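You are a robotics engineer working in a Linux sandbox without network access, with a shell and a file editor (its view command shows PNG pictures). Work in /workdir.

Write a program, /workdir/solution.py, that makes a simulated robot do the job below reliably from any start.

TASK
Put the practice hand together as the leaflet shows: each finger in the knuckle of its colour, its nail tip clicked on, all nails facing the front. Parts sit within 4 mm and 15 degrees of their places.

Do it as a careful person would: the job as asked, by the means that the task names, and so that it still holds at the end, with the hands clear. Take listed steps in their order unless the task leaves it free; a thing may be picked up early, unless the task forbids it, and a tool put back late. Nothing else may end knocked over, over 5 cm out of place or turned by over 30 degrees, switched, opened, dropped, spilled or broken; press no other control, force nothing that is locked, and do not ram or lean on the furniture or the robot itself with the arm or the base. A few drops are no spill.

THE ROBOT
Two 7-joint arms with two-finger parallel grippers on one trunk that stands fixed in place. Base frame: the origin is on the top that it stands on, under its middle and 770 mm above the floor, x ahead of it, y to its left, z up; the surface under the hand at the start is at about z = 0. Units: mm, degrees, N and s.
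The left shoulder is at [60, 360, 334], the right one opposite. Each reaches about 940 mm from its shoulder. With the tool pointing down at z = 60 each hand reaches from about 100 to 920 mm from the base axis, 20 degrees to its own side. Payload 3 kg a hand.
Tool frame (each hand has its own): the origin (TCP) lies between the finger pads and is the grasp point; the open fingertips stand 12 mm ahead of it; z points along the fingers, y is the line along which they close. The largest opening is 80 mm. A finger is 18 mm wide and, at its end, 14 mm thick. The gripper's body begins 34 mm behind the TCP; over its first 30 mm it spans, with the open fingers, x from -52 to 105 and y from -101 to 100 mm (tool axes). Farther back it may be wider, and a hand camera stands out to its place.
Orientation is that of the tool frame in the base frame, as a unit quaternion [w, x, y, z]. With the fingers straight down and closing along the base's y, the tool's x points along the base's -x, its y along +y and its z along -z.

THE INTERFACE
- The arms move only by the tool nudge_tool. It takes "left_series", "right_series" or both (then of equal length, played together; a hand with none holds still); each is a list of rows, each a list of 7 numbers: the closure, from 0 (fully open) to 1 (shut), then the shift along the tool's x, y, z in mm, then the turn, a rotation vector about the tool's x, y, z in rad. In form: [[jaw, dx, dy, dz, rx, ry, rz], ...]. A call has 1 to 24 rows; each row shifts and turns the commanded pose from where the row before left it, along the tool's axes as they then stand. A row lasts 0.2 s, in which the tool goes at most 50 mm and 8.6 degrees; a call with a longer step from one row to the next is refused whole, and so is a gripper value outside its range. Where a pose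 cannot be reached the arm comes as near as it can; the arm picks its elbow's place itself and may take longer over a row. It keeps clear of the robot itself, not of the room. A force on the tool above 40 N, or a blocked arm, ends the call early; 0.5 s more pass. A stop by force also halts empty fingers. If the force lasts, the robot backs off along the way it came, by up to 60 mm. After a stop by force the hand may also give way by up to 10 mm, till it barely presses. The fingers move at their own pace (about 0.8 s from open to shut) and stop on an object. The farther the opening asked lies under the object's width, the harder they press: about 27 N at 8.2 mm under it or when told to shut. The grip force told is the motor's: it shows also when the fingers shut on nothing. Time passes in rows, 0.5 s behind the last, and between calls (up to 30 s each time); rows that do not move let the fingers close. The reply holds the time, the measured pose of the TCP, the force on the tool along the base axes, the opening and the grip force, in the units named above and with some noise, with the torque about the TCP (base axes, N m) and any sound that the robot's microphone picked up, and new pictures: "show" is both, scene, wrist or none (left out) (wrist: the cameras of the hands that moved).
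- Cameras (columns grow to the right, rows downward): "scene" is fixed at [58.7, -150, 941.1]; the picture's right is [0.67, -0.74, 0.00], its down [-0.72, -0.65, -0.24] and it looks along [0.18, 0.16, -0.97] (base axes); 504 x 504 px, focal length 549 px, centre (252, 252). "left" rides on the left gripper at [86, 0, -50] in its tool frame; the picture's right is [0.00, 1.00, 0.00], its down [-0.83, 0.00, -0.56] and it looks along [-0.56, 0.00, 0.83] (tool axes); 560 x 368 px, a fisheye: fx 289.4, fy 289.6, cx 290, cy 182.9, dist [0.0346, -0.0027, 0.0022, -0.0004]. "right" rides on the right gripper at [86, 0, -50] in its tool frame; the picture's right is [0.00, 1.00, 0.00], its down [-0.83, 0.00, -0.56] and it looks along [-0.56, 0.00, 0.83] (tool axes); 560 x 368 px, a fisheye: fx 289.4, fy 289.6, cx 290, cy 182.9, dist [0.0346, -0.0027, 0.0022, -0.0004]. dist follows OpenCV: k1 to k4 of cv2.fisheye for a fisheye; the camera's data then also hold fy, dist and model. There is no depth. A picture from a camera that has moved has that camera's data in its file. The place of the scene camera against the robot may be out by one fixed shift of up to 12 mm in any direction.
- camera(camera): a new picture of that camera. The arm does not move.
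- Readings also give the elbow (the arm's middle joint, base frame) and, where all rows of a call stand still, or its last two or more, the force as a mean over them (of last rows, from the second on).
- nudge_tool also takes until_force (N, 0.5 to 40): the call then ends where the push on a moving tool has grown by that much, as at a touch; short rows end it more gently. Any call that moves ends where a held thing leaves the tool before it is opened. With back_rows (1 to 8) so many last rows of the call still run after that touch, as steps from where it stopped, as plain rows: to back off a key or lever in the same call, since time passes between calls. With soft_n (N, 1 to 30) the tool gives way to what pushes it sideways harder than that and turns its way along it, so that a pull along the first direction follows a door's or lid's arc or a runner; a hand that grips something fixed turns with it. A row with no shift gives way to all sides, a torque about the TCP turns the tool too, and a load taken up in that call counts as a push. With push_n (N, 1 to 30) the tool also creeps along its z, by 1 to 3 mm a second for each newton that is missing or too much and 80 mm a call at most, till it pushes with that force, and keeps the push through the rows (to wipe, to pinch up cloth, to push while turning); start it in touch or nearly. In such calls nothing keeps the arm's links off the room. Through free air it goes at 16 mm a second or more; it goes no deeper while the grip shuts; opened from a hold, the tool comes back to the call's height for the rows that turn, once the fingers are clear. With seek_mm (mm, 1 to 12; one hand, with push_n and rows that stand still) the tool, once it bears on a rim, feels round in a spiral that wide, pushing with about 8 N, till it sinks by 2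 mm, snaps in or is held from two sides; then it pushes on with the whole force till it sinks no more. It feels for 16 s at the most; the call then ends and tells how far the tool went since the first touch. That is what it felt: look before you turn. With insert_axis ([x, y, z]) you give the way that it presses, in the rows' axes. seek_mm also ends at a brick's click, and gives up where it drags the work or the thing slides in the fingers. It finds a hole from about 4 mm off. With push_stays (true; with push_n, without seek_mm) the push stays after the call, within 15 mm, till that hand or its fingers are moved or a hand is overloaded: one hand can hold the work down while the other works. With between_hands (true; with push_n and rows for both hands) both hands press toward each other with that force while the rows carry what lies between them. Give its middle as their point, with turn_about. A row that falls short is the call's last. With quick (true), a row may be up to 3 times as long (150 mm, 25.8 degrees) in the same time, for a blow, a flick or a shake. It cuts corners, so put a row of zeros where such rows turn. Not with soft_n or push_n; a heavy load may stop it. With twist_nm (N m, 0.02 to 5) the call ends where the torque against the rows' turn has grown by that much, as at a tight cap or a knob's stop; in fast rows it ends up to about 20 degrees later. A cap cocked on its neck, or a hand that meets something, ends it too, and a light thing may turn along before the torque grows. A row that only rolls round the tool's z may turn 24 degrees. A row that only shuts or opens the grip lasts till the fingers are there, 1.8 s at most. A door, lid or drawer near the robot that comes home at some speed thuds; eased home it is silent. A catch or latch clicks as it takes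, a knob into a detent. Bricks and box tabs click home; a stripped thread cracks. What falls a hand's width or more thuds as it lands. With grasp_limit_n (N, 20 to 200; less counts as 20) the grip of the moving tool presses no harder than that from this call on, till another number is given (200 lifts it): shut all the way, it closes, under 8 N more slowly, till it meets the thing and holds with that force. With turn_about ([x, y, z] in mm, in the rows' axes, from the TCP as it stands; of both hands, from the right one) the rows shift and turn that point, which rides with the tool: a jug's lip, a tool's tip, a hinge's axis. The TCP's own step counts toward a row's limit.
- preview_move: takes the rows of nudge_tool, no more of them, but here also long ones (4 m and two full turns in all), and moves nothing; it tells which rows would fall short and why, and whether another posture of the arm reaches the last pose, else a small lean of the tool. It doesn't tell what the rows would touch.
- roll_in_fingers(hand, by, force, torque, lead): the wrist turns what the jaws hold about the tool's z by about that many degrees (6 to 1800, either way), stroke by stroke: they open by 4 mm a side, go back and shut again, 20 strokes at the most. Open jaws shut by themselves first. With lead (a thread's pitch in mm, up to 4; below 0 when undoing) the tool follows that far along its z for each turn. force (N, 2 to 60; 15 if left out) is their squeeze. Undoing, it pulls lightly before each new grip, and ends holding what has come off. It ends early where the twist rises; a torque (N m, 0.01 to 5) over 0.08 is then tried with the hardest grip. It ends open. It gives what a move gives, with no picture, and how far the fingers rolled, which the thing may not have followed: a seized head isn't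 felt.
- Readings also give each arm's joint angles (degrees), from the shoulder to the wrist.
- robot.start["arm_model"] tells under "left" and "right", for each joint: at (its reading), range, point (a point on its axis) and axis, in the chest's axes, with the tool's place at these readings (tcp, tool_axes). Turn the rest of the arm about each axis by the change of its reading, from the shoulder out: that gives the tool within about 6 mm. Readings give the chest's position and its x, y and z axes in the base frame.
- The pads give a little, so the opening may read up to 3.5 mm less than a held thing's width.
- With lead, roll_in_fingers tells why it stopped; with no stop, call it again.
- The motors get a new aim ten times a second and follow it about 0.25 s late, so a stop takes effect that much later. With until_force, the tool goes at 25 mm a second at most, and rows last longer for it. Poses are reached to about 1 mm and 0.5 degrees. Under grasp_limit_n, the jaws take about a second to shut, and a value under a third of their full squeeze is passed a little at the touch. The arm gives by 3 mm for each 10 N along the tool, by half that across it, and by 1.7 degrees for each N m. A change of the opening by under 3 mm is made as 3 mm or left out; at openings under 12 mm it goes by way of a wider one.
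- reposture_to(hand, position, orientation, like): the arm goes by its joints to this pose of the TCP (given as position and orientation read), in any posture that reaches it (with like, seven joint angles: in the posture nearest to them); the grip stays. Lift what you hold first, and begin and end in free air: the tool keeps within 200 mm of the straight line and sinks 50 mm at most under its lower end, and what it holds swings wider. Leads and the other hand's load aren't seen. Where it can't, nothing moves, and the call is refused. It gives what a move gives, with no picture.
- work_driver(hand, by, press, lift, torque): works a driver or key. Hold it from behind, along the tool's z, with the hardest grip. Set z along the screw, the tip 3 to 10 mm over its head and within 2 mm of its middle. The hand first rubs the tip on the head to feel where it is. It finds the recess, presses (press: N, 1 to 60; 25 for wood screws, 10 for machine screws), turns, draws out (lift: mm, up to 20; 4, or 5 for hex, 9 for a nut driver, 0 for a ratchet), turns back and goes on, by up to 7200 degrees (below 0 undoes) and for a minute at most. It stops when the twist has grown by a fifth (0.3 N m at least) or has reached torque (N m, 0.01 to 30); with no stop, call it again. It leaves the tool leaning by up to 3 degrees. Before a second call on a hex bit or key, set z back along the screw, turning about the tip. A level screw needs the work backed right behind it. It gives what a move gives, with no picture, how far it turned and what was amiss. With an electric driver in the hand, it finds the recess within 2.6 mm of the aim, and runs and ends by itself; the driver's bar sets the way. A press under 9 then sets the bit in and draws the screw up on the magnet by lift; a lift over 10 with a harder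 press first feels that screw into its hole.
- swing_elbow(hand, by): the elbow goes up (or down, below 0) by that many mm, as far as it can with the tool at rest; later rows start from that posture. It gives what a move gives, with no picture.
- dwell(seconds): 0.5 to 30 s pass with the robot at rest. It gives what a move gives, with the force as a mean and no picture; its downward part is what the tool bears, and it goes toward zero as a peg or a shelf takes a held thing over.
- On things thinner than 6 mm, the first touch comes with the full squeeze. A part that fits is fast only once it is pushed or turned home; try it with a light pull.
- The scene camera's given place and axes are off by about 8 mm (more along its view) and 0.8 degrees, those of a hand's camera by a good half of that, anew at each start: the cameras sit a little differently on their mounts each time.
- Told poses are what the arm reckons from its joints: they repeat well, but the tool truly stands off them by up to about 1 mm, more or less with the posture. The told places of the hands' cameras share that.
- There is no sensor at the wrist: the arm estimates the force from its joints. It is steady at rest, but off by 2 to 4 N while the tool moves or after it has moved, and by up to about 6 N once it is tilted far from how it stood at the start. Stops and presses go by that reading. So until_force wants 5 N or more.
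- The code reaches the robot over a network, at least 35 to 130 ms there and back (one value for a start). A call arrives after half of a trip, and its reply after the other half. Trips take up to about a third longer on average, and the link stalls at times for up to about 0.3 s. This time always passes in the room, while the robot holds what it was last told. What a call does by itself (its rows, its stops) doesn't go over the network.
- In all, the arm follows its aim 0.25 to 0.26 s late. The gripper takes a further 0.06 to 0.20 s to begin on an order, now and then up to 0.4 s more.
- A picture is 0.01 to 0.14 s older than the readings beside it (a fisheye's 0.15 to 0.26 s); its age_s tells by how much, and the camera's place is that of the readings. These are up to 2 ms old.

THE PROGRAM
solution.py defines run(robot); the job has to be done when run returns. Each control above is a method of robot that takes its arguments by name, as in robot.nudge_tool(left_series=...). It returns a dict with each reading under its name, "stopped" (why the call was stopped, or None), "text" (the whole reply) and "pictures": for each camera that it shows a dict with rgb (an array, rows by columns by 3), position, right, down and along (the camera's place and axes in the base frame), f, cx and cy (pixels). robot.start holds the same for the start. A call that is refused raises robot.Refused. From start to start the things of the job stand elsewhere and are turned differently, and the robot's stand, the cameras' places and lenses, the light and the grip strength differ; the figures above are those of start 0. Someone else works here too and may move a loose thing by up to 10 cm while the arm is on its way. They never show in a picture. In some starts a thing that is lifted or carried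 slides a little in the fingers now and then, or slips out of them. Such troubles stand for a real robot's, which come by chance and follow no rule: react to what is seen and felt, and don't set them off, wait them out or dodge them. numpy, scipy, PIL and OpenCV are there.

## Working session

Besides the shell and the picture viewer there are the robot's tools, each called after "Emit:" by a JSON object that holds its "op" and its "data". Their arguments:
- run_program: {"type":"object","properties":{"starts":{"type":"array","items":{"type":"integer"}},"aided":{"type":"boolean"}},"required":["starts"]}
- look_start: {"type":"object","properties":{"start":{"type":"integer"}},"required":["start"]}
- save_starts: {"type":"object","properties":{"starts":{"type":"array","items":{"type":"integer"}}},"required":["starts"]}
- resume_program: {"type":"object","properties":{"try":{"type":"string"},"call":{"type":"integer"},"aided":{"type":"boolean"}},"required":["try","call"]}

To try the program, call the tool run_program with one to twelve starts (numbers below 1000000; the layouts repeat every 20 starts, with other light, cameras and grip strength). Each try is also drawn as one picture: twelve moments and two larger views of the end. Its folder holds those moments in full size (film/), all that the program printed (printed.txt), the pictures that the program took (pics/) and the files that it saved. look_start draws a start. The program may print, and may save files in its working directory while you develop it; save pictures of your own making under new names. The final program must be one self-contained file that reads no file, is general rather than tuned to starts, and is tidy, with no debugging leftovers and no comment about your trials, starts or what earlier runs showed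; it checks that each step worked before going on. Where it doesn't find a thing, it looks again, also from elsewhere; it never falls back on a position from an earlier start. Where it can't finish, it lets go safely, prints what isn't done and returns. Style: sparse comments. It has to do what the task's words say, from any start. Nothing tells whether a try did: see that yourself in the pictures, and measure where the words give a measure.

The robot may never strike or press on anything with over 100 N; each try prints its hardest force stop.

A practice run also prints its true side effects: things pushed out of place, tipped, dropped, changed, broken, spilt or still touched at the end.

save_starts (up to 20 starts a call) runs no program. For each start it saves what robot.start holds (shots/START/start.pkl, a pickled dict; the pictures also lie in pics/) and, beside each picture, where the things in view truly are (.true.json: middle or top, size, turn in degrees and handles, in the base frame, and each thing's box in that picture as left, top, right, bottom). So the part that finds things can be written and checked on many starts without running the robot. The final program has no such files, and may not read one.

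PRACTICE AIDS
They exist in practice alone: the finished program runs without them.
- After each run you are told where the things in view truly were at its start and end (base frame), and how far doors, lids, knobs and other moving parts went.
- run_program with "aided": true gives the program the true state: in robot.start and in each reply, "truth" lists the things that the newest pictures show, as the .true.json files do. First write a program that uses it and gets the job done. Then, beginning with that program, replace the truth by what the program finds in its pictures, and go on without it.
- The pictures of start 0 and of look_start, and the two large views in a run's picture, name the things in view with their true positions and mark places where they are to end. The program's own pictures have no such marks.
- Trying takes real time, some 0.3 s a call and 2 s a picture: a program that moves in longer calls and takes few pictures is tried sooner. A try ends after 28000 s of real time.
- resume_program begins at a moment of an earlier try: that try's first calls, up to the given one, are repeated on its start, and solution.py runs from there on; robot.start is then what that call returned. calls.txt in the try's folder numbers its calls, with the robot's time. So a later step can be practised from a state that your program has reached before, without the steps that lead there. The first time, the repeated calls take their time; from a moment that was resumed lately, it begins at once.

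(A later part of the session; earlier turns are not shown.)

View /workdir/v/a.png

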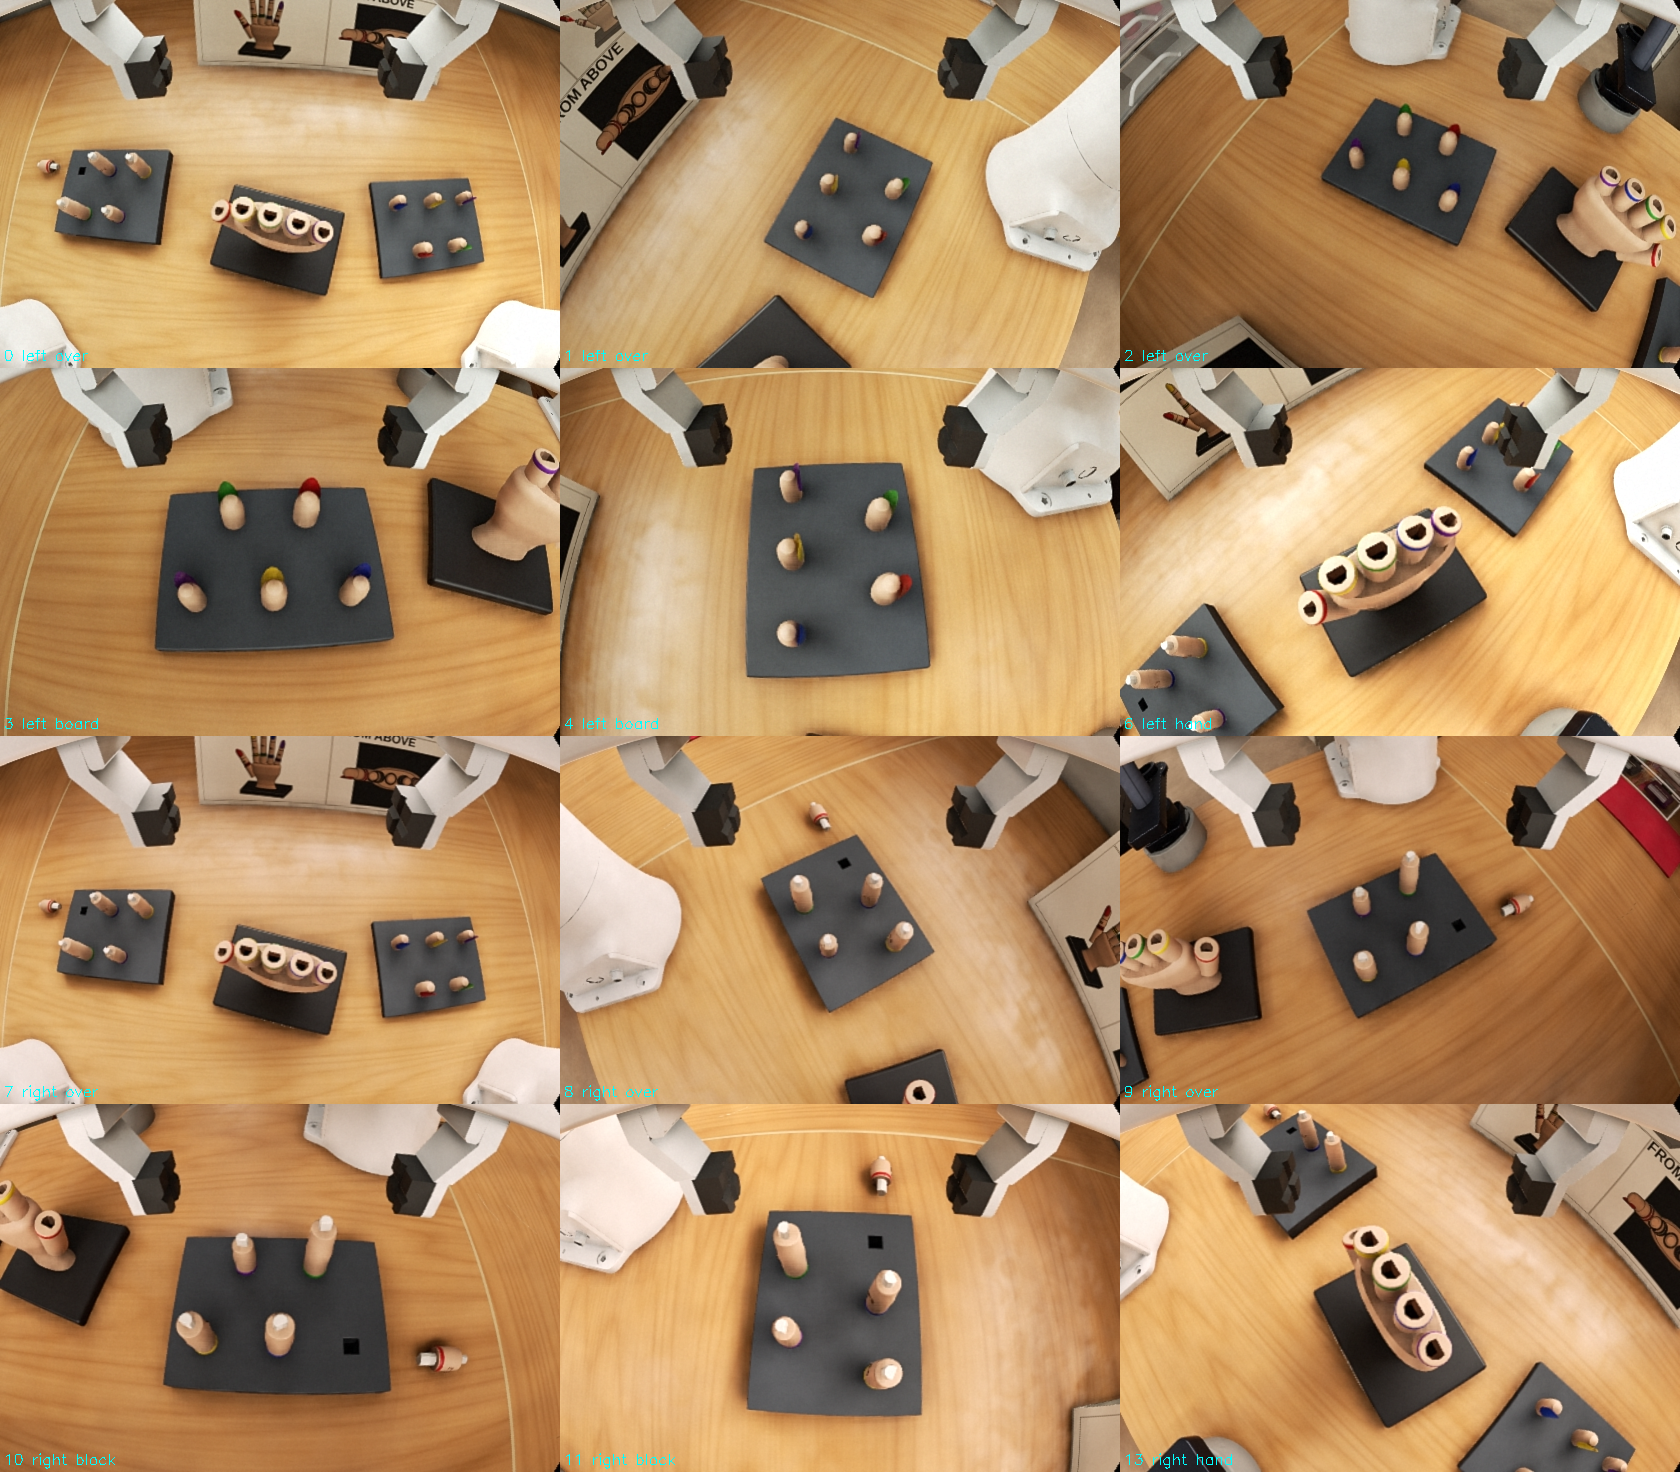

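Emit:
{"op": "run_program", "data": {"starts": [0,2,3,4,5,6,7,8,9,10], "aided": true}}

```text
start 0: the program ran to its end; ended at 74 s after 69 calls; force stops 0; side effects: none; picture: runs/010_start0/film.png
truly, at the start (base frame, mm): practice hand middle [256.0, 20.0, 66.0], turned -91.0 degrees; practice thumb middle [354.0, 272.0, 29.0], turned -91.0 degrees; practice index finger middle [329.0, 164.0, 40.0], turned -123.0 degrees; practice middle finger middle [284.0, 260.0, 45.0], turned -95.0 degrees; practice ring finger middle [341.0, 218.0, 42.0], turned -78.0 degrees; practice little finger middle [272.0, 205.0, 34.0], turned -113.0 degrees; red nail tip middle [249.0, -212.0, 31.0], turned -118.0 degrees; yellow nail tip middle [287.0, -240.0, 20.0], turned 167.0 degrees; green nail tip middle [245.0, -278.0, 21.0], turned -127.0 degrees; blue nail tip middle [318.0, -201.0, 31.0], turned -111.0 degrees; purple nail tip middle [293.0, -308.0, 31.0], turned -89.0 degrees; practice hand leaflet middle [597.0, -126.0, 133.0], turned -103.0 degrees; nail tip board middle [277.0, -248.0, 9.0], turned -103.0 degrees; finger block middle [312.0, 225.0, 10.0], turned -103.0 degrees
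truly, at the end (base frame, mm): practice hand middle [256.0, 20.0, 66.0], turned -91.0 degrees; practice thumb middle [354.0, 272.0, 29.0], turned -91.0 degrees; practice index finger middle [329.0, 164.0, 40.0], turned -123.0 degrees; practice middle finger middle [284.0, 260.0, 45.0], turned -95.0 degrees; practice ring finger middle [341.0, 218.0, 42.0], turned -78.0 degrees; practice little finger middle [272.0, 205.0, 34.0], turned -113.0 degrees; red nail tip middle [249.0, -212.0, 31.0], turned -118.0 degrees; yellow nail tip middle [287.0, -240.0, 20.0], turned 167.0 degrees; green nail tip middle [245.0, -278.0, 21.0], turned -127.0 degrees; blue nail tip middle [318.0, -201.0, 31.0], turned -111.0 degrees; purple nail tip middle [293.0, -308.0, 31.0], turned -89.0 degrees; finger block middle [312.0, 225.0, 10.0], turned -103.0 degrees; nail tip board middle [277.0, -248.0, 9.0], turned -103.0 degrees; practice hand leaflet middle [597.0, -126.0, 133.0], turned -103.0 degrees
over left [262.  -0. 298.] [ 56. -16.  -0. 140.  14.  65.  49.] 0.4 [-0.1  0.1  0.4] 5.6
over left [ 271. -197.  241.] [ 68.  22.   0. 100.   2.  73.   8.] 7.9 [-0.1  0.   0.2] 4.1
over left [ 341. -200.  237.] [ 67.  20.  -2. 107. -11.  55. -78.] 2.9 [-0.2  0.4 -0.4] 5.6
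board left [ 283. -248.  143.] [ 74.  29.  -2. 108. -13.  41. -99.] 9.2 [ 0.1  0.3 -0. ] 2.9
board left [ 277. -253.  143.] [ 72.  38.  -0.  89.  -5.  67. -16.] 34.5 [ 0.3 -0.3  0.4] 4.2
board the left arm cannot swing there: it found no way there; nothing moved
hand left [266.  10. 205.] [ 60.  -5.  -1. 143.   4.  57.  11.] 8.4 [-0.   0.   0.4] 4.9
over right [262.   0. 298.] [ 56. -16.  -0. 140.  14.  65.  49.] 0.3 [ 0.1  0.3 -0.1] 5.8
over right [271. 197. 241.] [ 68.  22.   0. 100.   2.  73.   8.] 7.6 [-0.1 -0.2  0.1] 3.8
over right [341. 200. 237.] [ 67.  20.  -2. 106. -11.  55. -78.] 3.6 [ 0.2  0.3 -0.2] 4.5
block right [318. 225. 163.] [  70.   26.   -3.  110.  -12.   41. -103.] 7.2 [ 0.4 -0.  -0.2] 1.9
block right [312. 230. 163.] [ 69.  35.  -1.  92.  -6.  68. -19.] 6.5 [-0.3  0.3  0.4] 2.8
block right [286. 225. 161.] [ 69.  26.  -0. 110.   0.  45.  69.] 0.4 [-0.1 -0.1 -0.3] 4.4
thumb right [365. 272. 128.] [60. 45.  2. 81. 14. 62. 54.] 3.6 [-0.3 -0.4 -0.1] 3.2
thumb right [354. 283. 128.] [ 67.  51.  -1.  69.  -6.  74. -21.] 1.8 [-0.2 -0.4 -0.1] 3.4
thumb right [352. 272. 129.] [  68.   38.   -2.   96.  -12.   43. -105.] 0.3 [-0.6 -0.  -0. ] 3.4
hand right [266.  30. 205.] [ 60.   0.   1. 136.   5.  58.  13.] 2.7 [-0.2 -0.   0.4] 4.2

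start 2: the program ran to its end; ended at 68 s after 59 calls; force stops 0; side effects: none; picture: runs/010_start2/film.png
truly, at the start (base frame, mm): practice hand middle [274.0, 33.0, 66.0], turned -82.0 degrees; practice thumb middle [300.0, 366.0, 10.0], turned -178.0 degrees; practice index finger middle [325.0, 171.0, 40.0], turned -110.0 degrees; practice middle finger middle [260.0, 254.0, 45.0], turned -82.0 degrees; practice ring finger middle [325.0, 226.0, 42.0], turned -65.0 degrees; practice little finger middle [260.0, 198.0, 34.0], turned -100.0 degrees; red nail tip middle [251.0, -215.0, 21.0], turned 150.0 degrees; yellow nail tip middle [324.0, -235.0, 31.0], turned -81.0 degrees; green nail tip middle [259.0, -262.0, 31.0], turned -69.0 degrees; blue nail tip middle [325.0, -180.0, 31.0], turned -99.0 degrees; purple nail tip middle [323.0, -290.0, 31.0], turned -77.0 degrees; practice hand leaflet middle [598.0, -145.0, 133.0], turned -107.0 degrees; nail tip board middle [294.0, -234.0, 9.0], turned -91.0 degrees; finger block middle [295.0, 226.0, 10.0], turned -90.0 degrees
truly, at the end (base frame, mm): practice hand middle [274.0, 33.0, 66.0], turned -82.0 degrees; practice thumb middle [300.0, 366.0, 10.0], turned -178.0 degrees; practice index finger middle [325.0, 171.0, 40.0], turned -110.0 degrees; practice middle finger middle [260.0, 254.0, 45.0], turned -82.0 degrees; practice ring finger middle [325.0, 226.0, 42.0], turned -65.0 degrees; practice little finger middle [260.0, 198.0, 34.0], turned -100.0 degrees; red nail tip middle [251.0, -215.0, 21.0], turned 150.0 degrees; yellow nail tip middle [324.0, -235.0, 31.0], turned -81.0 degrees; green nail tip middle [259.0, -262.0, 31.0], turned -69.0 degrees;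 blue nail tip middle [325.0, -180.0, 31.0], turned -99.0 degrees; purple nail tip middle [323.0, -290.0, 31.0], turned -77.0 degrees; finger block middle [295.0, 226.0, 10.0], turned -90.0 degrees; nail tip board middle [294.0, -234.0, 9.0], turned -91.0 degrees; practice hand leaflet middle [598.0, -145.0, 133.0], turned -107.0 degrees
over left [262.  -0. 298.] [ 56. -16.  -0. 140.  14.  65.  49.] 0.7 [ 0.1  0.2 -0.2] 7.5
over left [ 271. -197.  241.] [ 68.  22.   0. 100.   2.  73.   8.] 8.0 [ 0.1 -0.  -0.3] 4.6
over left [ 341. -200.  237.] [ 67.  20.  -2. 107. -11.  55. -78.] 3.4 [-0.3 -0.1 -0.5] 5.4
board left [ 300. -234.  143.] [  72.   28.   -3.  110.  -13.   39. -101.] 7.1 [-0.6 -0.5  0.1] 2.5
board left [ 294. -238.  143.] [ 70.  37.  -1.  92.  -5.  66. -17.] 7.3 [-0.2 -0.1  0.2] 3.4
board left [ 267. -234.  140.] [ 71.  28.  -0. 110.  -0.  43.  71.] 0.1 [ 0.3 -0.1  0.4] 6.5
hand left [284.  23. 205.] [ 57.  -5.  -1. 143.   3.  57.   8.] 3.5 [-0.2 -0.4  0.2] 4.8
over right [261.   0. 298.] [ 56. -16.  -0. 140.  14.  65.  49.] 0.3 [ 0.1  0.1 -0. ] 8.1
over right [271. 196. 241.] [ 68.  22.   0. 100.   2.  73.   8.] 7.6 [-0.1 -0.3  0.1] 5.2
over right [342. 200. 237.] [ 67.  20.  -2. 106. -11.  55. -78.] 2.7 [-0.   0.5 -0. ] 5.4
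block right [301. 226. 163.] [  72.   25.   -3.  111.  -13.   41. -101.] 8.8 [-0.4  0.3  0. ] 2.2
block right [295. 230. 163.] [ 70.  34.  -1.  93.  -5.  67. -18.] 2.4 [0.2 0.1 0.2] 3.5
block right [268. 226. 160.] [ 70.  25.   0. 111.  -0.  44.  70.] 0.3 [ 0.3 -0.4 -0.1] 5.2
thumb right [311. 366. 109.] [61. 63. 13. 54.  3. 70. 67.] 6.7 [-0.1  0.1  0.1] 3.7
no route thumb 90
no route thumb 180
hand right [284.  43. 205.] [ 58.   3.   2. 132.   4.  59.  12.] 9.1 [ 0.2 -0.   0.1] 3.1

start 3: the program ran to its end; ended at 82 s after 70 calls; force stops 0; side effects: none; picture: runs/010_start3/film.png
truly, at the start (base frame, mm): practice hand middle [243.0, 23.0, 66.0], turned -126.0 degrees; practice thumb middle [364.0, 286.0, 29.0], turned -96.0 degrees; practice index finger middle [329.0, 182.0, 40.0], turned -128.0 degrees; practice middle finger middle [293.0, 281.0, 45.0], turned -100.0 degrees; practice ring finger middle [346.0, 234.0, 42.0], turned -83.0 degrees; practice little finger middle [276.0, 228.0, 34.0], turned -118.0 degrees; red nail tip middle [236.0, -219.0, 31.0], turned -110.0 degrees; yellow nail tip middle [298.0, -253.0, 31.0], turned -85.0 degrees; green nail tip middle [231.0, -275.0, 31.0], turned -73.0 degrees; blue nail tip middle [280.0, -206.0, 20.0], turned -79.0 degrees; purple nail tip middle [293.0, -308.0, 31.0], turned -81.0 degrees; practice hand leaflet middle [615.0, -128.0, 133.0], turned -83.0 degrees; finger block middle [318.0, 243.0, 10.0], turned -108.0 degrees; nail tip board middle [269.0, -251.0, 9.0], turned -95.0 degrees
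truly, at the end (base frame, mm): practice hand middle [243.0, 23.0, 66.0], turned -126.0 degrees; practice thumb middle [364.0, 286.0, 29.0], turned -96.0 degrees; practice index finger middle [329.0, 182.0, 40.0], turned -128.0 degrees; practice middle finger middle [293.0, 281.0, 45.0], turned -100.0 degrees; practice ring finger middle [346.0, 234.0, 42.0], turned -83.0 degrees; practice little finger middle [276.0, 228.0, 34.0], turned -118.0 degrees; red nail tip middle [236.0, -219.0, 31.0], turned -110.0 degrees; yellow nail tip middle [298.0, -253.0, 31.0], turned -85.0 degrees; green nail tip middle [231.0, -275.0, 31.0], turned -73.0 degrees; blue nail tip middle [280.0, -206.0, 20.0], turned -79.0 degrees; purple nail tip middle [293.0, -308.0, 31.0], turned -81.0 degrees; finger block middle [318.0, 243.0, 10.0], turned -108.0 degrees; nail tip board middle [269.0, -251.0, 9.0], turned -95.0 degrees; practice hand leaflet middle [615.0, -128.0, 133.0], turned -83.0 degrees
over left [262.   0. 298.] [ 56. -16.  -0. 140.  14.  65.  49.] 0.1 [0.2 0.1 0. ] 9.2
over left [ 271. -197.  241.] [ 68.  22.   0. 100.   2.  73.   8.] 7.5 [-0.2  0.3  0.3] 5.6
over left [ 341. -201.  237.] [ 67.  20.  -2. 106. -11.  55. -78.] 4.1 [-0.1  0.1  0. ] 6.5
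board left [ 275. -251.  143.] [ 74.  29.  -2. 107. -13.  41. -98.] 8.1 [ 0.  -0.1 -0.2] 3.0
board left [ 269. -256.  143.] [ 73.  38.  -0.  89.  -5.  67. -15.] 43.4 [-0.2 -0.   0.1] 4.1
board the left arm cannot swing there: it found no way there; nothing moved
hand left [253.  13. 205.] [ 61.  -7.  -1. 145.   4.  57.  12.] 1.6 [ 0.1 -0.2  0.1] 5.8
over right [262.   0. 298.] [ 56. -16.  -0. 140.  14.  65.  49.] 0.6 [-0.2  0.1  0.2] 8.5
over right [271. 197. 241.] [ 68.  22.   0. 100.   2.  73.   8.] 7.9 [-0.3  0.2  0.1] 5.1
over right [341. 200. 237.] [ 67.  20.  -2. 107. -11.  55. -78.] 2.1 [-0.4 -0.2  0.3] 6.3
block right [324. 243. 163.] [  70.   29.   -2.  105.  -12.   43. -103.] 7.5 [-0.1  0.6  0.1] 2.8
block right [318. 247. 163.] [ 69.  38.  -1.  86.  -5.  70. -19.] 6.7 [ 0.   0.2 -0.1] 3.8
block right [292. 243. 160.] [ 69.  28.  -0. 105.   0.  46.  69.] 0.7 [-0.2  0.2 -0.3] 5.2
thumb right [375. 286. 128.] [60. 48.  2. 75. 13. 65. 55.] 3.9 [-0.1 -0.1  0.1] 4.5
thumb right [364. 297. 128.] [ 67.  55.  -1.  61.  -5.  78. -22.] 2.9 [-0.6  0.3  0.3] 3.9
thumb right [362. 286. 129.] [  68.   41.   -2.   91.  -11.   45. -106.] 0.7 [-0.1 -0.1 -0.3] 3.4
hand right [253.  33. 205.] [ 64.  -0.  -2. 137.   5.  58.  14.] 1.9 [-0.4  0.1  0.2] 4.9

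start 4: the program ran to its end; ended at 77 s after 68 calls; force stops 0; side effects: none; picture: runs/010_start4/film.png
truly, at the start (base frame, mm): practice hand middle [335.0, 29.0, 66.0], turned -117.0 degrees; practice thumb middle [392.0, 302.0, 10.0], turned -83.0 degrees; practice index finger middle [317.0, 182.0, 40.0], turned -103.0 degrees; practice middle finger middle [243.0, 256.0, 45.0], turned -75.0 degrees; practice ring finger middle [311.0, 236.0, 42.0], turned -58.0 degrees; practice little finger middle [250.0, 200.0, 34.0], turned -93.0 degrees; red nail tip middle [228.0, -239.0, 31.0], turned -91.0 degrees; yellow nail tip middle [298.0, -250.0, 31.0], turned -66.0 degrees; green nail tip middle [253.0, -283.0, 21.0], turned -106.0 degrees; blue nail tip middle [284.0, -197.0, 31.0], turned -84.0 degrees; purple nail tip middle [311.0, -304.0, 31.0], turned -62.0 degrees; practice hand leaflet middle [616.0, -79.0, 133.0], turned -100.0 degrees
truly, at the end (base frame, mm): practice hand middle [335.0, 29.0, 66.0], turned -117.0 degrees; practice thumb middle [392.0, 302.0, 10.0], turned -83.0 degrees; practice index finger middle [317.0, 182.0, 40.0], turned -103.0 degrees; practice middle finger middle [243.0, 256.0, 45.0], turned -75.0 degrees; practice ring finger middle [311.0, 236.0, 42.0], turned -58.0 degrees; practice little finger middle [250.0, 200.0, 34.0], turned -93.0 degrees; red nail tip middle [228.0, -239.0, 31.0], turned -91.0 degrees; yellow nail tip middle [298.0, -250.0, 31.0], turned -66.0 degrees; green nail tip middle [253.0, -283.0, 21.0], turned -106.0 degrees; blue nail tip middle [284.0, -197.0, 31.0], turned -84.0 degrees; purple nail tip middle [311.0, -304.0, 31.0], turned -62.0 degrees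; finger block middle [281.0, 233.0, 10.0], turned -83.0 degrees; practice hand leaflet middle [616.0, -79.0, 133.0], turned -100.0 degrees; nail tip board middle [269.0, -257.0, 9.0], turned -76.0 degrees
over left [261.  -0. 297.] [ 56. -16.  -0. 140.  14.  65.  49.] 0.5 [-0.1  0.2  0.2] 6.0
over left [ 270. -196.  241.] [ 68.  22.   0. 100.   2.  73.   8.] 7.8 [ 0.6  0.4 -0.3] 4.1
over left [ 342. -200.  237.] [ 67.  20.  -2. 107. -11.  55. -78.] 2.8 [0.3 0.  0.2] 5.0
board left [ 275. -257.  143.] [ 75.  30.  -2. 106. -13.  41. -98.] 9.4 [-0.3 -0.1 -0.3] 2.3
board left [ 269. -261.  143.] [ 73.  39.  -0.  87.  -5.  68. -15.] 47.0 [ 0.1 -0.4  0.1] 3.6
board the left arm cannot swing there: it found no way there; nothing moved
hand left [345.  19. 205.] [ 49.   1.   1. 135.   1.  59.   4.] 4.4 [ 0.3 -0.1 -0.1] 4.6
over right [262.  -0. 298.] [ 56. -16.  -0. 140.  14.  65.  49.] 0.3 [-0.1  0.1 -0.2] 6.1
over right [271. 196. 241.] [ 68.  22.   0. 100.   2.  73.   8.] 7.6 [0.3 0.5 0.1] 3.6
over right [342. 200. 237.] [ 67.  20.  -2. 107. -11.  55. -78.] 2.9 [ 0.2 -0.1 -0.6] 5.0
block right [287. 233. 163.] [  73.   25.   -3.  111.  -13.   41. -100.] 9.3 [ 0.1 -0.5 -0.2] 2.2
block right [281. 237. 163.] [ 71.  34.  -1.  93.  -5.  67. -17.] 18.7 [-0.1 -0.3  0.6] 3.7
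block right [254. 233. 160.] [ 72.  25.   0. 111.  -0.  44.  72.] 6.6 [0.  0.2 0.2] 4.5
thumb right [403. 302. 109.] [59. 57.  1. 63. 13. 69. 54.] 8.8 [-0.1 -0.1  0.4] 4.0
thumb right [392. 313. 109.] [ 62.  68.   8.  42. -13.  85. -21.] 4.7 [-0.2  0.3  0. ] 4.2
thumb right [390. 302. 110.] [  66.   47.   -2.   82.  -11.   47. -108.] 2.1 [ 0.4 -0.5 -0. ] 3.5
hand right [345.  39. 205.] [ 53.   8.   1. 126.   2.  61.   7.] 2.6 [-0.2 -0.2  0.3] 4.1

start 5: the program ran to its end; ended at 70 s after 64 calls; force stops 0; side effects: none; picture: runs/010_start5/film.png
truly, at the start (base frame, mm): practice hand middle [315.0, -30.0, 66.0], turned 22.0 degrees; practice thumb middle [239.0, 356.0, 10.0], turned 6.0 degrees; practice index finger middle [340.0, 175.0, 40.0], turned -102.0 degrees; practice middle finger middle [263.0, 248.0, 45.0], turned -74.0 degrees; practice ring finger middle [332.0, 229.0, 42.0], turned -57.0 degrees; practice little finger middle [272.0, 192.0, 34.0], turned -92.0 degrees; red nail tip middle [230.0, -245.0, 31.0], turned -81.0 degrees; yellow nail tip middle [301.0, -244.0, 31.0], turned -56.0 degrees; green nail tip middle [252.0, -276.0, 21.0], turned -129.0 degrees; blue nail tip middle [279.0, -194.0, 31.0], turned -74.0 degrees; purple nail tip middle [308.0, -294.0, 20.0], turned 151.0 degrees; practice hand leaflet middle [602.0, -42.0, 133.0], turned -72.0 degrees; finger block middle [302.0, 225.0, 10.0], turned -81.0 degrees
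truly, at the end (base frame, mm): practice hand middle [315.0, -30.0, 66.0], turned 22.0 degrees; practice thumb middle [239.0, 356.0, 10.0], turned 6.0 degrees; practice index finger middle [340.0, 175.0, 40.0], turned -102.0 degrees; practice middle finger middle [263.0, 248.0, 45.0], turned -74.0 degrees; practice ring finger middle [332.0, 229.0, 42.0], turned -57.0 degrees; practice little finger middle [272.0, 192.0, 34.0], turned -92.0 degrees; red nail tip middle [230.0, -245.0, 31.0], turned -81.0 degrees; yellow nail tip middle [301.0, -244.0, 31.0], turned -56.0 degrees; green nail tip middle [252.0, -276.0, 21.0], turned -129.0 degrees; blue nail tip middle [279.0, -194.0, 31.0], turned -74.0 degrees; purple nail tip middle [308.0, -294.0, 20.0], turned 151.0 degrees; practice hand leaflet middle [602.0, -42.0, 133.0], turned -72.0 degrees; nail tip board middle [274.0, -256.0, 9.0], turned -66.0 degrees; finger block middle [302.0, 225.0, 10.0], turned -81.0 degrees
over left [262.  -0. 298.] [ 56. -16.  -0. 140.  14.  65.  49.] 0.4 [-0.3 -0.5  0.3] 7.3
over left [ 271. -197.  241.] [ 68.  22.   0. 100.   2.  73.   8.] 7.7 [ 0.5 -0.5  0.3] 6.1
over left [ 341. -200.  237.] [ 67.  20.  -2. 107. -11.  55. -78.] 3.7 [0.6 0.  0.1] 7.3
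board left [ 280. -256.  143.] [ 74.  30.  -2. 106. -13.  41. -99.] 8.0 [-0.3 -0.6 -0.1] 2.7
board left [ 274. -260.  143.] [ 72.  39.  -0.  87.  -5.  68. -16.] 42.8 [-0.1  0.3  0.2] 5.0
board the left arm cannot swing there: it found no way there; nothing moved
hand left [325. -40. 205.] [ 54.   6.   1. 128.   3.  60.   9.] 3.3 [0.5 0.2 0.2] 4.1
over right [262.  -0. 298.] [ 56. -16.  -0. 140.  14.  65.  49.] 0.8 [ 0.1 -0.2  0.1] 7.6
over right [271. 197. 241.] [ 68.  22.   0. 100.   2.  73.   8.] 8.2 [-0.4  0.1 -0.3] 4.1
over right [341. 200. 237.] [ 67.  20.  -2. 106. -11.  55. -78.] 3.8 [0.3 0.3 0.5] 6.1
block right [308. 225. 163.] [  71.   25.   -3.  111.  -13.   41. -102.] 7.6 [-0.   0.2 -0.4] 2.5
block right [302. 229. 163.] [ 70.  34.  -1.  93.  -5.  67. -18.] 6.0 [-0.1  0.2  0.2] 3.6
block right [276. 225. 160.] [ 70.  25.   0. 111.  -0.  44.  70.] 0.5 [ 0.5 -0.   0.3] 5.1
thumb right [250. 356. 109.] [56. 56. 24. 70. -6. 62. 74.] 1.3 [-0.1  0.1 -0.1] 6.3
no route thumb 90
no route thumb 180
hand right [325. -20. 205.] [ 53.  -1.  -2. 138.   2.  58.   5.] 3.8 [0.1 0.  0.3] 5.9

start 6: the program ran to its end; ended at 80 s after 71 calls; force stops 0; side effects: none; picture: runs/010_start6/film.png
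truly, at the start (base frame, mm): practice hand middle [260.0, -5.0, 66.0], turned -175.0 degrees; practice thumb middle [380.0, 227.0, 10.0], turned -89.0 degrees; practice index finger middle [305.0, 180.0, 40.0], turned -111.0 degrees; practice middle finger middle [242.0, 264.0, 45.0], turned -83.0 degrees; practice ring finger middle [306.0, 235.0, 42.0], turned -66.0 degrees; practice little finger middle [241.0, 208.0, 34.0], turned -101.0 degrees; red nail tip middle [255.0, -217.0, 31.0], turned -105.0 degrees; yellow nail tip middle [320.0, -246.0, 31.0], turned -80.0 degrees; green nail tip middle [240.0, -265.0, 21.0], turned -32.0 degrees; blue nail tip middle [320.0, -191.0, 31.0], turned -98.0 degrees; purple nail tip middle [303.0, -296.0, 20.0], turned 19.0 degrees; practice hand leaflet middle [601.0, -87.0, 133.0], turned -108.0 degrees; nail tip board middle [290.0, -246.0, 9.0], turned -90.0 degrees; finger block middle [276.0, 235.0, 10.0], turned -91.0 degrees
truly, at the end (base frame, mm): practice hand middle [260.0, -5.0, 66.0], turned -175.0 degrees; practice thumb middle [380.0, 227.0, 10.0], turned -89.0 degrees; practice index finger middle [305.0, 180.0, 40.0], turned -111.0 degrees; practice middle finger middle [242.0, 264.0, 45.0], turned -83.0 degrees; practice ring finger middle [306.0, 235.0, 42.0], turned -66.0 degrees; practice little finger middle [241.0, 208.0, 34.0], turned -101.0 degrees; red nail tip middle [255.0, -217.0, 31.0], turned -105.0 degrees; yellow nail tip middle [320.0, -246.0, 31.0], turned -80.0 degrees; green nail tip middle [240.0, -265.0, 21.0], turned -32.0 degrees; blue nail tip middle [320.0, -191.0, 31.0], turned -98.0 degrees; purple nail tip middle [303.0, -296.0, 20.0], turned 19.0 degrees; finger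 block middle [276.0, 235.0, 10.0], turned -91.0 degrees; nail tip board middle [290.0, -246.0, 9.0], turned -90.0 degrees; practice hand leaflet middle [601.0, -87.0, 133.0], turned -108.0 degrees
over left [262.  -0. 298.] [ 56. -16.  -0. 140.  14.  65.  49.] 0.4 [0.3 0.1 0.1] 7.3
over left [ 271. -197.  241.] [ 68.  22.   0. 100.   2.  73.   8.] 7.7 [ 0.1 -0.1  0.1] 5.3
over left [ 341. -200.  237.] [ 67.  20.  -2. 107. -11.  55. -78.] 2.9 [ 0.4 -0.  -0.4] 5.0
board left [ 296. -246.  143.] [  72.   30.   -2.  107.  -13.   41. -100.] 9.0 [-0.4  0.1 -0.4] 2.6
board left [ 290. -250.  143.] [ 71.  38.  -0.  89.  -5.  67. -17.] 18.6 [-0.1 -0.1  0.6] 3.6
board left [ 264. -246.  140.] [ 71.  29.   0. 107.   0.  44.  71.] 5.7 [-0.3  0.3  0.4] 4.8
hand left [270. -15. 205.] [ 63.  -1.  -4. 138.   4.  58.  12.] 5.6 [-0.3 -0.3 -0.1] 5.2
over right [262.  -0. 298.] [ 56. -16.  -0. 140.  14.  65.  49.] 1.0 [-0.5  0.3 -0. ] 8.6
over right [271. 197. 241.] [ 68.  22.   0. 100.   2.  73.   8.] 8.3 [ 0.3 -0.2  0.1] 4.5
over right [341. 200. 237.] [ 67.  20.  -2. 106. -11.  55. -78.] 3.8 [-0.4  0.3  0.1] 5.4
block right [282. 235. 163.] [ 74.  26.  -3. 111. -13.  41. -99.] 7.7 [ 0.  -0.2 -0.2] 2.4
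block right [276. 239. 163.] [ 46.  39.  31.  92. -24.  71.  -5.] 0.6 [ 0.3 -0.4  0.3] 3.8
block right [250. 235. 160.] [ 72.  25.   0. 110.   0.  44.  72.] 0.6 [ 0.   0.1 -0.3] 4.8
thumb right [391. 227. 109.] [56. 42.  2. 89. 14. 58. 50.] 1.9 [-0.2 -0.2  0.1] 3.9
thumb right [380. 238. 109.] [ 64.  46.  -1.  81.  -7.  67. -23.] 1.9 [-0.3 -0.2 -0.4] 4.9
thumb right [378. 227. 110.] [  65.   35.   -2.  104.  -13.   37. -107.] 2.5 [-0.1 -0.2 -0.3] 4.7
hand right [270.   5. 205.] [ 58.  -3.   0. 140.   4.  57.  11.] 0.6 [-0.4  0.5  0.2] 4.6

start 7: the program ran to its end; ended at 34 s after 32 calls; force stops 0; side effects: none; picture: runs/010_start7/film.png
truly, at the start (base frame, mm): practice hand middle [230.0, -21.0, 66.0], turned -105.0 degrees; practice thumb middle [170.0, 171.0, 24.0], turned 26.0 degrees; practice index finger middle [301.0, 177.0, 40.0], turned -117.0 degrees; practice middle finger middle [247.0, 268.0, 45.0], turned -89.0 degrees; practice ring finger middle [308.0, 232.0, 42.0], turned -72.0 degrees; practice little finger middle [240.0, 213.0, 34.0], turned -107.0 degrees; red nail tip middle [201.0, -216.0, 31.0], turned -100.0 degrees; yellow nail tip middle [271.0, -222.0, 20.0], turned -126.0 degrees; green nail tip middle [193.0, -254.0, 21.0], turned -102.0 degrees; blue nail tip middle [263.0, -184.0, 31.0], turned -93.0 degrees; purple nail tip middle [272.0, -294.0, 31.0], turned -71.0 degrees; practice hand leaflet middle [527.0, -162.0, 133.0], turned -79.0 degrees; nail tip board middle [238.0, -242.0, 9.0], turned -85.0 degrees; finger block middle [278.0, 236.0, 10.0], turned -97.0 degrees
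truly, at the end (base frame, mm): practice hand middle [230.0, -21.0, 66.0], turned -105.0 degrees; practice thumb middle [170.0, 171.0, 24.0], turned 26.0 degrees; practice index finger middle [301.0, 177.0, 40.0], turned -117.0 degrees; practice middle finger middle [247.0, 268.0, 45.0], turned -89.0 degrees; practice ring finger middle [308.0, 232.0, 42.0], turned -72.0 degrees; practice little finger middle [240.0, 213.0, 34.0], turned -107.0 degrees; red nail tip middle [201.0, -216.0, 31.0], turned -100.0 degrees; yellow nail tip middle [271.0, -222.0, 20.0], turned -126.0 degrees; green nail tip middle [193.0, -254.0, 21.0], turned -102.0 degrees; blue nail tip middle [263.0, -184.0, 31.0], turned -93.0 degrees; purple nail tip middle [272.0, -294.0, 31.0], turned -71.0 degrees; nail tip board middle [238.0, -242.0, 9.0], turned -85.0 degrees; practice hand leaflet middle [527.0, -162.0, 133.0], turned -79.0 degrees
over left [261.   1. 297.] [ 56. -16.  -0. 141.  14.  65.  49.] 1.1 [-0.2  0.2 -0.4] 5.7
over left [ 271. -196.  241.] [ 68.  22.   0. 100.   2.  73.   8.] 8.4 [ 0.1 -0.1 -0. ] 6.0
over left [ 342. -201.  237.] [ 67.  20.  -2. 106. -11.  55. -78.] 4.4 [-0.2 -0.5 -0. ] 5.6
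board left [ 244. -242.  143.] [ 77.  27.  -3. 111. -13.  40. -95.] 9.1 [0.2 0.2 0.1] 2.3
board left [ 238. -246.  143.] [ 75.  35.  -0.  94.  -4.  65. -13.] 58.9 [-0.2  0.   0.1] 6.0
board the left arm was stopped: out of reach
hand the left arm was stopped: out of reach
over the left arm was stopped: out of reach
over the left arm was stopped: out of reach
over the left arm was stopped: out of reach
block the left arm was stopped: out of reach
block the left arm was stopped: out of reach
block the left arm was stopped: out of reach
thumb the left arm was stopped: out of reach
no route thumb 90
thumb the left arm was stopped: out of reach
hand the left arm was stopped: out of reach

start 8: the program ran to its end; ended at 80 s after 64 calls; force stops 0; side effects: none; picture: runs/010_start8/film.png
truly, at the start (base frame, mm): practice hand middle [271.0, -33.0, 66.0], turned -93.0 degrees; practice thumb middle [212.0, 362.0, 10.0], turned 180.0 degrees; practice index finger middle [341.0, 171.0, 40.0], turned -105.0 degrees; practice middle finger middle [269.0, 249.0, 45.0], turned -77.0 degrees; practice ring finger middle [336.0, 226.0, 42.0], turned -60.0 degrees; practice little finger middle [274.0, 193.0, 34.0], turned -95.0 degrees; red nail tip middle [228.0, -207.0, 21.0], turned -153.0 degrees; yellow nail tip middle [301.0, -235.0, 31.0], turned -86.0 degrees; green nail tip middle [234.0, -257.0, 31.0], turned -74.0 degrees; blue nail tip middle [301.0, -196.0, 20.0], turned 20.0 degrees; purple nail tip middle [282.0, -280.0, 20.0], turned -28.0 degrees; practice hand leaflet middle [621.0, -55.0, 133.0], turned -89.0 degrees; nail tip board middle [272.0, -232.0, 9.0], turned -96.0 degrees; finger block middle [307.0, 224.0,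 10.0], turned -85.0 degrees; hair roller middle [350.0, -754.0, 133.0], turned -180.0 degrees
truly, at the end (base frame, mm): practice hand middle [271.0, -33.0, 66.0], turned -93.0 degrees; practice thumb middle [212.0, 362.0, 10.0], turned 180.0 degrees; practice index finger middle [341.0, 171.0, 40.0], turned -105.0 degrees; practice middle finger middle [269.0, 249.0, 45.0], turned -77.0 degrees; practice ring finger middle [336.0, 226.0, 42.0], turned -60.0 degrees; practice little finger middle [274.0, 193.0, 34.0], turned -95.0 degrees; red nail tip middle [228.0, -207.0, 21.0], turned -153.0 degrees; yellow nail tip middle [301.0, -235.0, 31.0], turned -86.0 degrees; green nail tip middle [234.0, -257.0, 31.0], turned -74.0 degrees; blue nail tip middle [301.0, -196.0, 20.0], turned 20.0 degrees; purple nail tip middle [282.0, -280.0, 20.0], turned -28.0 degrees; nail tip board middle [272.0, -232.0, 9.0], turned -96.0 degrees; finger block middle [307.0, 224.0, 10.0], turned -85.0 degrees; practice hand leaflet middle [621.0, -55.0, 133.0], turned -89.0 degrees
over left [261.   0. 298.] [ 56. -16.  -0. 141.  14.  65.  49.] 0.6 [-0.3 -0.2 -0.2] 5.9
over left [ 271. -196.  241.] [ 68.  22.   0. 100.   2.  73.   8.] 7.9 [ 0.1  0.4 -0.1] 5.9
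over left [ 342. -200.  237.] [ 67.  20.  -2. 106. -11.  55. -78.] 2.5 [ 0.3 -0.2 -0. ] 5.9
board left [ 278. -232.  143.] [ 74.  27.  -3. 112. -13.  39. -98.] 8.9 [ 0.3 -0.1  0.1] 2.5
board left [ 272. -236.  143.] [ 72.  35.  -1.  94.  -5.  65. -16.] 14.0 [-0.3  0.2 -0.3] 3.7
board left [ 245. -232.  140.] [ 73.  27.  -0. 112.   0.  42.  73.] 1.6 [-0.  -0.5  0.1] 5.2
hand left [281. -43. 205.] [ 58.   3.   2. 133.   4.  59.  12.] 4.5 [-0.   0.4  0. ] 2.6
over right [261.   1. 298.] [ 56. -16.  -0. 140.  14.  65.  49.] 0.6 [-0.5  0.1  0.1] 7.5
over right [270. 197. 241.] [ 68.  22.   0. 100.   2.  73.   8.] 8.0 [ 0.   0.2 -0.2] 4.6
over right [342. 200. 237.] [ 67.  20.  -2. 107. -11.  55. -78.] 3.6 [0.2 0.4 0.1] 5.0
block right [313. 224. 163.] [  70.   26.   -3.  111.  -13.   41. -102.] 7.2 [ 0.2  0.1 -0.1] 2.8
block right [307. 228. 163.] [ 69.  34.  -1.  93.  -6.  67. -19.] 6.8 [0.3 0.2 0.2] 3.5
block right [280. 224. 160.] [ 69.  25.   0. 111.  -0.  44.  69.] 1.1 [ 0.3 -0.3  0.3] 5.0
thumb the right arm cannot swing there: it found no way there; nothing moved
no route thumb 90
no route thumb 180
hand right [281. -23. 205.] [ 57.  -6.  -1. 143.   3.  57.   9.] 2.6 [-0.3 -0.   0.2] 7.1

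start 9: the program ran to its end; ended at 80 s after 69 calls; force stops 0; side effects: none; picture: runs/010_start9/film.png
truly, at the start (base frame, mm): practice hand middle [298.0, -32.0, 66.0], turned -77.0 degrees; practice thumb middle [300.0, 321.0, 24.0], turned -90.0 degrees; practice index finger middle [344.0, 165.0, 40.0], turned -114.0 degrees; practice middle finger middle [284.0, 252.0, 45.0], turned -86.0 degrees; practice ring finger middle [347.0, 219.0, 42.0], turned -69.0 degrees; practice little finger middle [280.0, 196.0, 34.0], turned -104.0 degrees; red nail tip middle [235.0, -195.0, 21.0], turned 98.0 degrees; yellow nail tip middle [313.0, -248.0, 31.0], turned -86.0 degrees; green nail tip middle [246.0, -269.0, 31.0], turned -74.0 degrees; blue nail tip middle [319.0, -193.0, 31.0], turned -104.0 degrees; purple nail tip middle [308.0, -302.0, 31.0], turned -82.0 degrees; practice hand leaflet middle [644.0, -112.0, 133.0], turned -103.0 degrees; nail tip board middle [284.0, -245.0, 9.0], turned -96.0 degrees
truly, at the end (base frame, mm): practice hand middle [298.0, -32.0, 66.0], turned -77.0 degrees; practice thumb middle [300.0, 321.0, 24.0], turned -90.0 degrees; practice index finger middle [344.0, 165.0, 40.0], turned -114.0 degrees; practice middle finger middle [284.0, 252.0, 45.0], turned -86.0 degrees; practice ring finger middle [347.0, 219.0, 42.0], turned -69.0 degrees; practice little finger middle [280.0, 196.0, 34.0], turned -104.0 degrees; red nail tip middle [235.0, -195.0, 21.0], turned 98.0 degrees; yellow nail tip middle [313.0, -248.0, 31.0], turned -86.0 degrees; green nail tip middle [246.0, -269.0, 31.0], turned -74.0 degrees; blue nail tip middle [319.0, -193.0, 31.0], turned -104.0 degrees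; purple nail tip middle [308.0, -302.0, 31.0], turned -82.0 degrees; nail tip board middle [284.0, -245.0, 9.0], turned -96.0 degrees; finger block middle [317.0, 221.0, 10.0], turned -94.0 degrees; practice hand leaflet middle [644.0, -112.0, 133.0], turned -103.0 degrees
over left [262.   0. 298.] [ 56. -16.  -0. 140.  14.  65.  49.] 0.7 [0.5 0.1 0.1] 9.0
over left [ 271. -197.  241.] [ 68.  22.   0. 100.   2.  73.   8.] 8.0 [0.  0.  0.2] 5.1
over left [ 341. -201.  237.] [ 67.  20.  -2. 106. -11.  55. -78.] 3.2 [-0.2 -0.3  0.1] 5.3
board left [ 290. -245.  143.] [  73.   29.   -2.  108.  -13.   40. -100.] 9.1 [ 0.1 -0.1 -0.2] 2.6
board left [ 284. -249.  143.] [ 71.  38.  -0.  89.  -5.  67. -16.] 25.9 [-0.1 -0.5  0.5] 4.4
board the left arm cannot swing there: it found no way there; nothing moved
hand left [308. -42. 205.] [ 56.   5.   2. 130.   4.  60.  10.] 0.2 [ 0.4  0.3 -0.3] 4.2
over right [262.   0. 298.] [ 56. -16.  -0. 140.  14.  65.  49.] 0.3 [ 0.3 -0.2  0.3] 8.1
over right [271. 197. 241.] [ 68.  22.   0. 100.   2.  73.   8.] 7.7 [ 0.2 -0.  -0.1] 4.1
over right [341. 200. 237.] [ 67.  20.  -2. 107. -11.  55. -78.] 3.2 [-0.1  0.1 -0.2] 5.2
block right [323. 221. 163.] [  70.   26.   -3.  110.  -12.   41. -103.] 8.6 [ 0.3 -0.1 -0.3] 2.5
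block right [317. 226. 163.] [ 68.  34.  -1.  92.  -6.  67. -19.] 7.2 [-0.1 -0.   0.1] 3.6
block right [291. 221. 161.] [ 68.  25.  -0. 110.   0.  44.  68.] 0.5 [-0.2  0.4  0. ] 4.4
thumb right [311. 321. 124.] [66. 49.  2. 74. 14. 63. 60.] 4.9 [ 0.5  0.1 -0.3] 5.4
thumb right [300. 332. 124.] [ 56.  63.  31.  53. -31.  85.  -7.] 0.9 [-0.1 -0.2 -0.1] 5.7
thumb the right arm cannot swing there: it found no way there; nothing moved
hand right [308. -22. 205.] [ 54.  -3.  -1. 140.   2.  58.   6.] 5.2 [ 0.1 -0.  -0.3] 7.4

start 10: the program ran to its end; ended at 80 s after 66 calls; force stops 0; side effects: none; picture: runs/010_start10/film.png
truly, at the start (base frame, mm): practice hand middle [321.0, 0.0, 66.0], turned -36.0 degrees; practice thumb middle [370.0, 234.0, 24.0], turned -131.0 degrees; practice index finger middle [281.0, 186.0, 40.0], turned -120.0 degrees; practice middle finger middle [232.0, 279.0, 45.0], turned -92.0 degrees; practice ring finger middle [291.0, 240.0, 42.0], turned -75.0 degrees; practice little finger middle [222.0, 224.0, 34.0], turned -110.0 degrees; red nail tip middle [245.0, -201.0, 31.0], turned -112.0 degrees; yellow nail tip middle [307.0, -236.0, 31.0], turned -87.0 degrees; green nail tip middle [239.0, -257.0, 31.0], turned -75.0 degrees; blue nail tip middle [293.0, -182.0, 20.0], turned -31.0 degrees; purple nail tip middle [300.0, -291.0, 31.0], turned -83.0 degrees; practice hand leaflet middle [637.0, -162.0, 133.0], turned -79.0 degrees; nail tip board middle [277.0, -233.0, 9.0], turned -97.0 degrees
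truly, at the end (base frame, mm): practice hand middle [321.0, 0.0, 66.0], turned -36.0 degrees; practice thumb middle [370.0, 234.0, 24.0], turned -131.0 degrees; practice index finger middle [281.0, 186.0, 40.0], turned -120.0 degrees; practice middle finger middle [232.0, 279.0, 45.0], turned -92.0 degrees; practice ring finger middle [291.0, 240.0, 42.0], turned -75.0 degrees; practice little finger middle [222.0, 224.0, 34.0], turned -110.0 degrees; red nail tip middle [245.0, -201.0, 31.0], turned -112.0 degrees; yellow nail tip middle [307.0, -236.0, 31.0], turned -87.0 degrees; green nail tip middle [239.0, -257.0, 31.0], turned -75.0 degrees; blue nail tip middle [293.0, -182.0, 20.0], turned -31.0 degrees; purple nail tip middle [300.0, -291.0, 31.0], turned -83.0 degrees; finger block middle [261.0, 245.0, 10.0], turned -100.0 degrees; nail tip board middle [277.0, -233.0, 9.0], turned -97.0 degrees; practice hand leaflet middle [637.0, -162.0, 133.0], turned -79.0 degrees
over left [262.   0. 298.] [ 56. -16.  -0. 140.  14.  65.  49.] 0.9 [0.1 0.3 0.1] 7.5
over left [ 271. -197.  241.] [ 68.  22.   0. 100.   2.  73.   8.] 8.3 [ 0.4 -0.1 -0.1] 4.8
over left [ 341. -201.  237.] [ 67.  20.  -2. 106. -11.  55. -78.] 2.6 [-0.2  0.   0.2] 6.5
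board left [ 283. -233.  143.] [ 73.  27.  -3. 111. -13.  39. -99.] 9.1 [ 0.1 -0.4  0.2] 3.9
board left [ 277. -238.  143.] [ 72.  36.  -1.  93.  -5.  65. -16.] 22.7 [ 0.2 -0.3  0.4] 4.9
board left [ 251. -233.  141.] [ 72.  27.   0. 111.  -0.  42.  72.] 9.8 [-0.   0.4  0.2] 5.3
hand left [331. -10. 205.] [ 52.   3.   1. 133.   2.  59.   7.] 1.5 [ 0.  -0.1  0.4] 3.4
over right [262.   0. 298.] [ 56. -16.  -0. 140.  14.  65.  49.] 0.4 [-0.2  0.1  0.2] 8.3
over right [271. 197. 241.] [ 68.  22.   0. 100.   2.  73.   8.] 7.8 [ 0.3 -0.2 -0.1] 5.2
over right [341. 200. 237.] [ 67.  20.  -2. 107. -11.  55. -78.] 2.9 [0.1 0.3 0.2] 5.5
block right [267. 245. 163.] [ 75.  26.  -2. 109. -13.  42. -98.] 9.6 [-0.2  0.1 -0.3] 2.8
block the right arm cannot swing there: it found no way there; nothing moved
block the right arm cannot swing there: it found no way there; nothing moved
thumb right [381. 234. 123.] [57. 41.  2. 89. 14. 59. 51.] 3.9 [ 0.   0.2 -0.5] 4.9
thumb right [370. 245. 123.] [ 65.  45.  -1.  81.  -6.  68. -22.] 5.9 [-0.1 -0.   0.2] 3.9
thumb right [368. 234. 124.] [  66.   34.   -2.  103.  -12.   39. -106.] 2.6 [-0.1  0.3  0.1] 4.2
hand right [331.  10. 205.] [ 53.   3.   0. 133.   2.  59.   7.] 3.2 [ 0.3 -0.3  0.3] 5.6
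```

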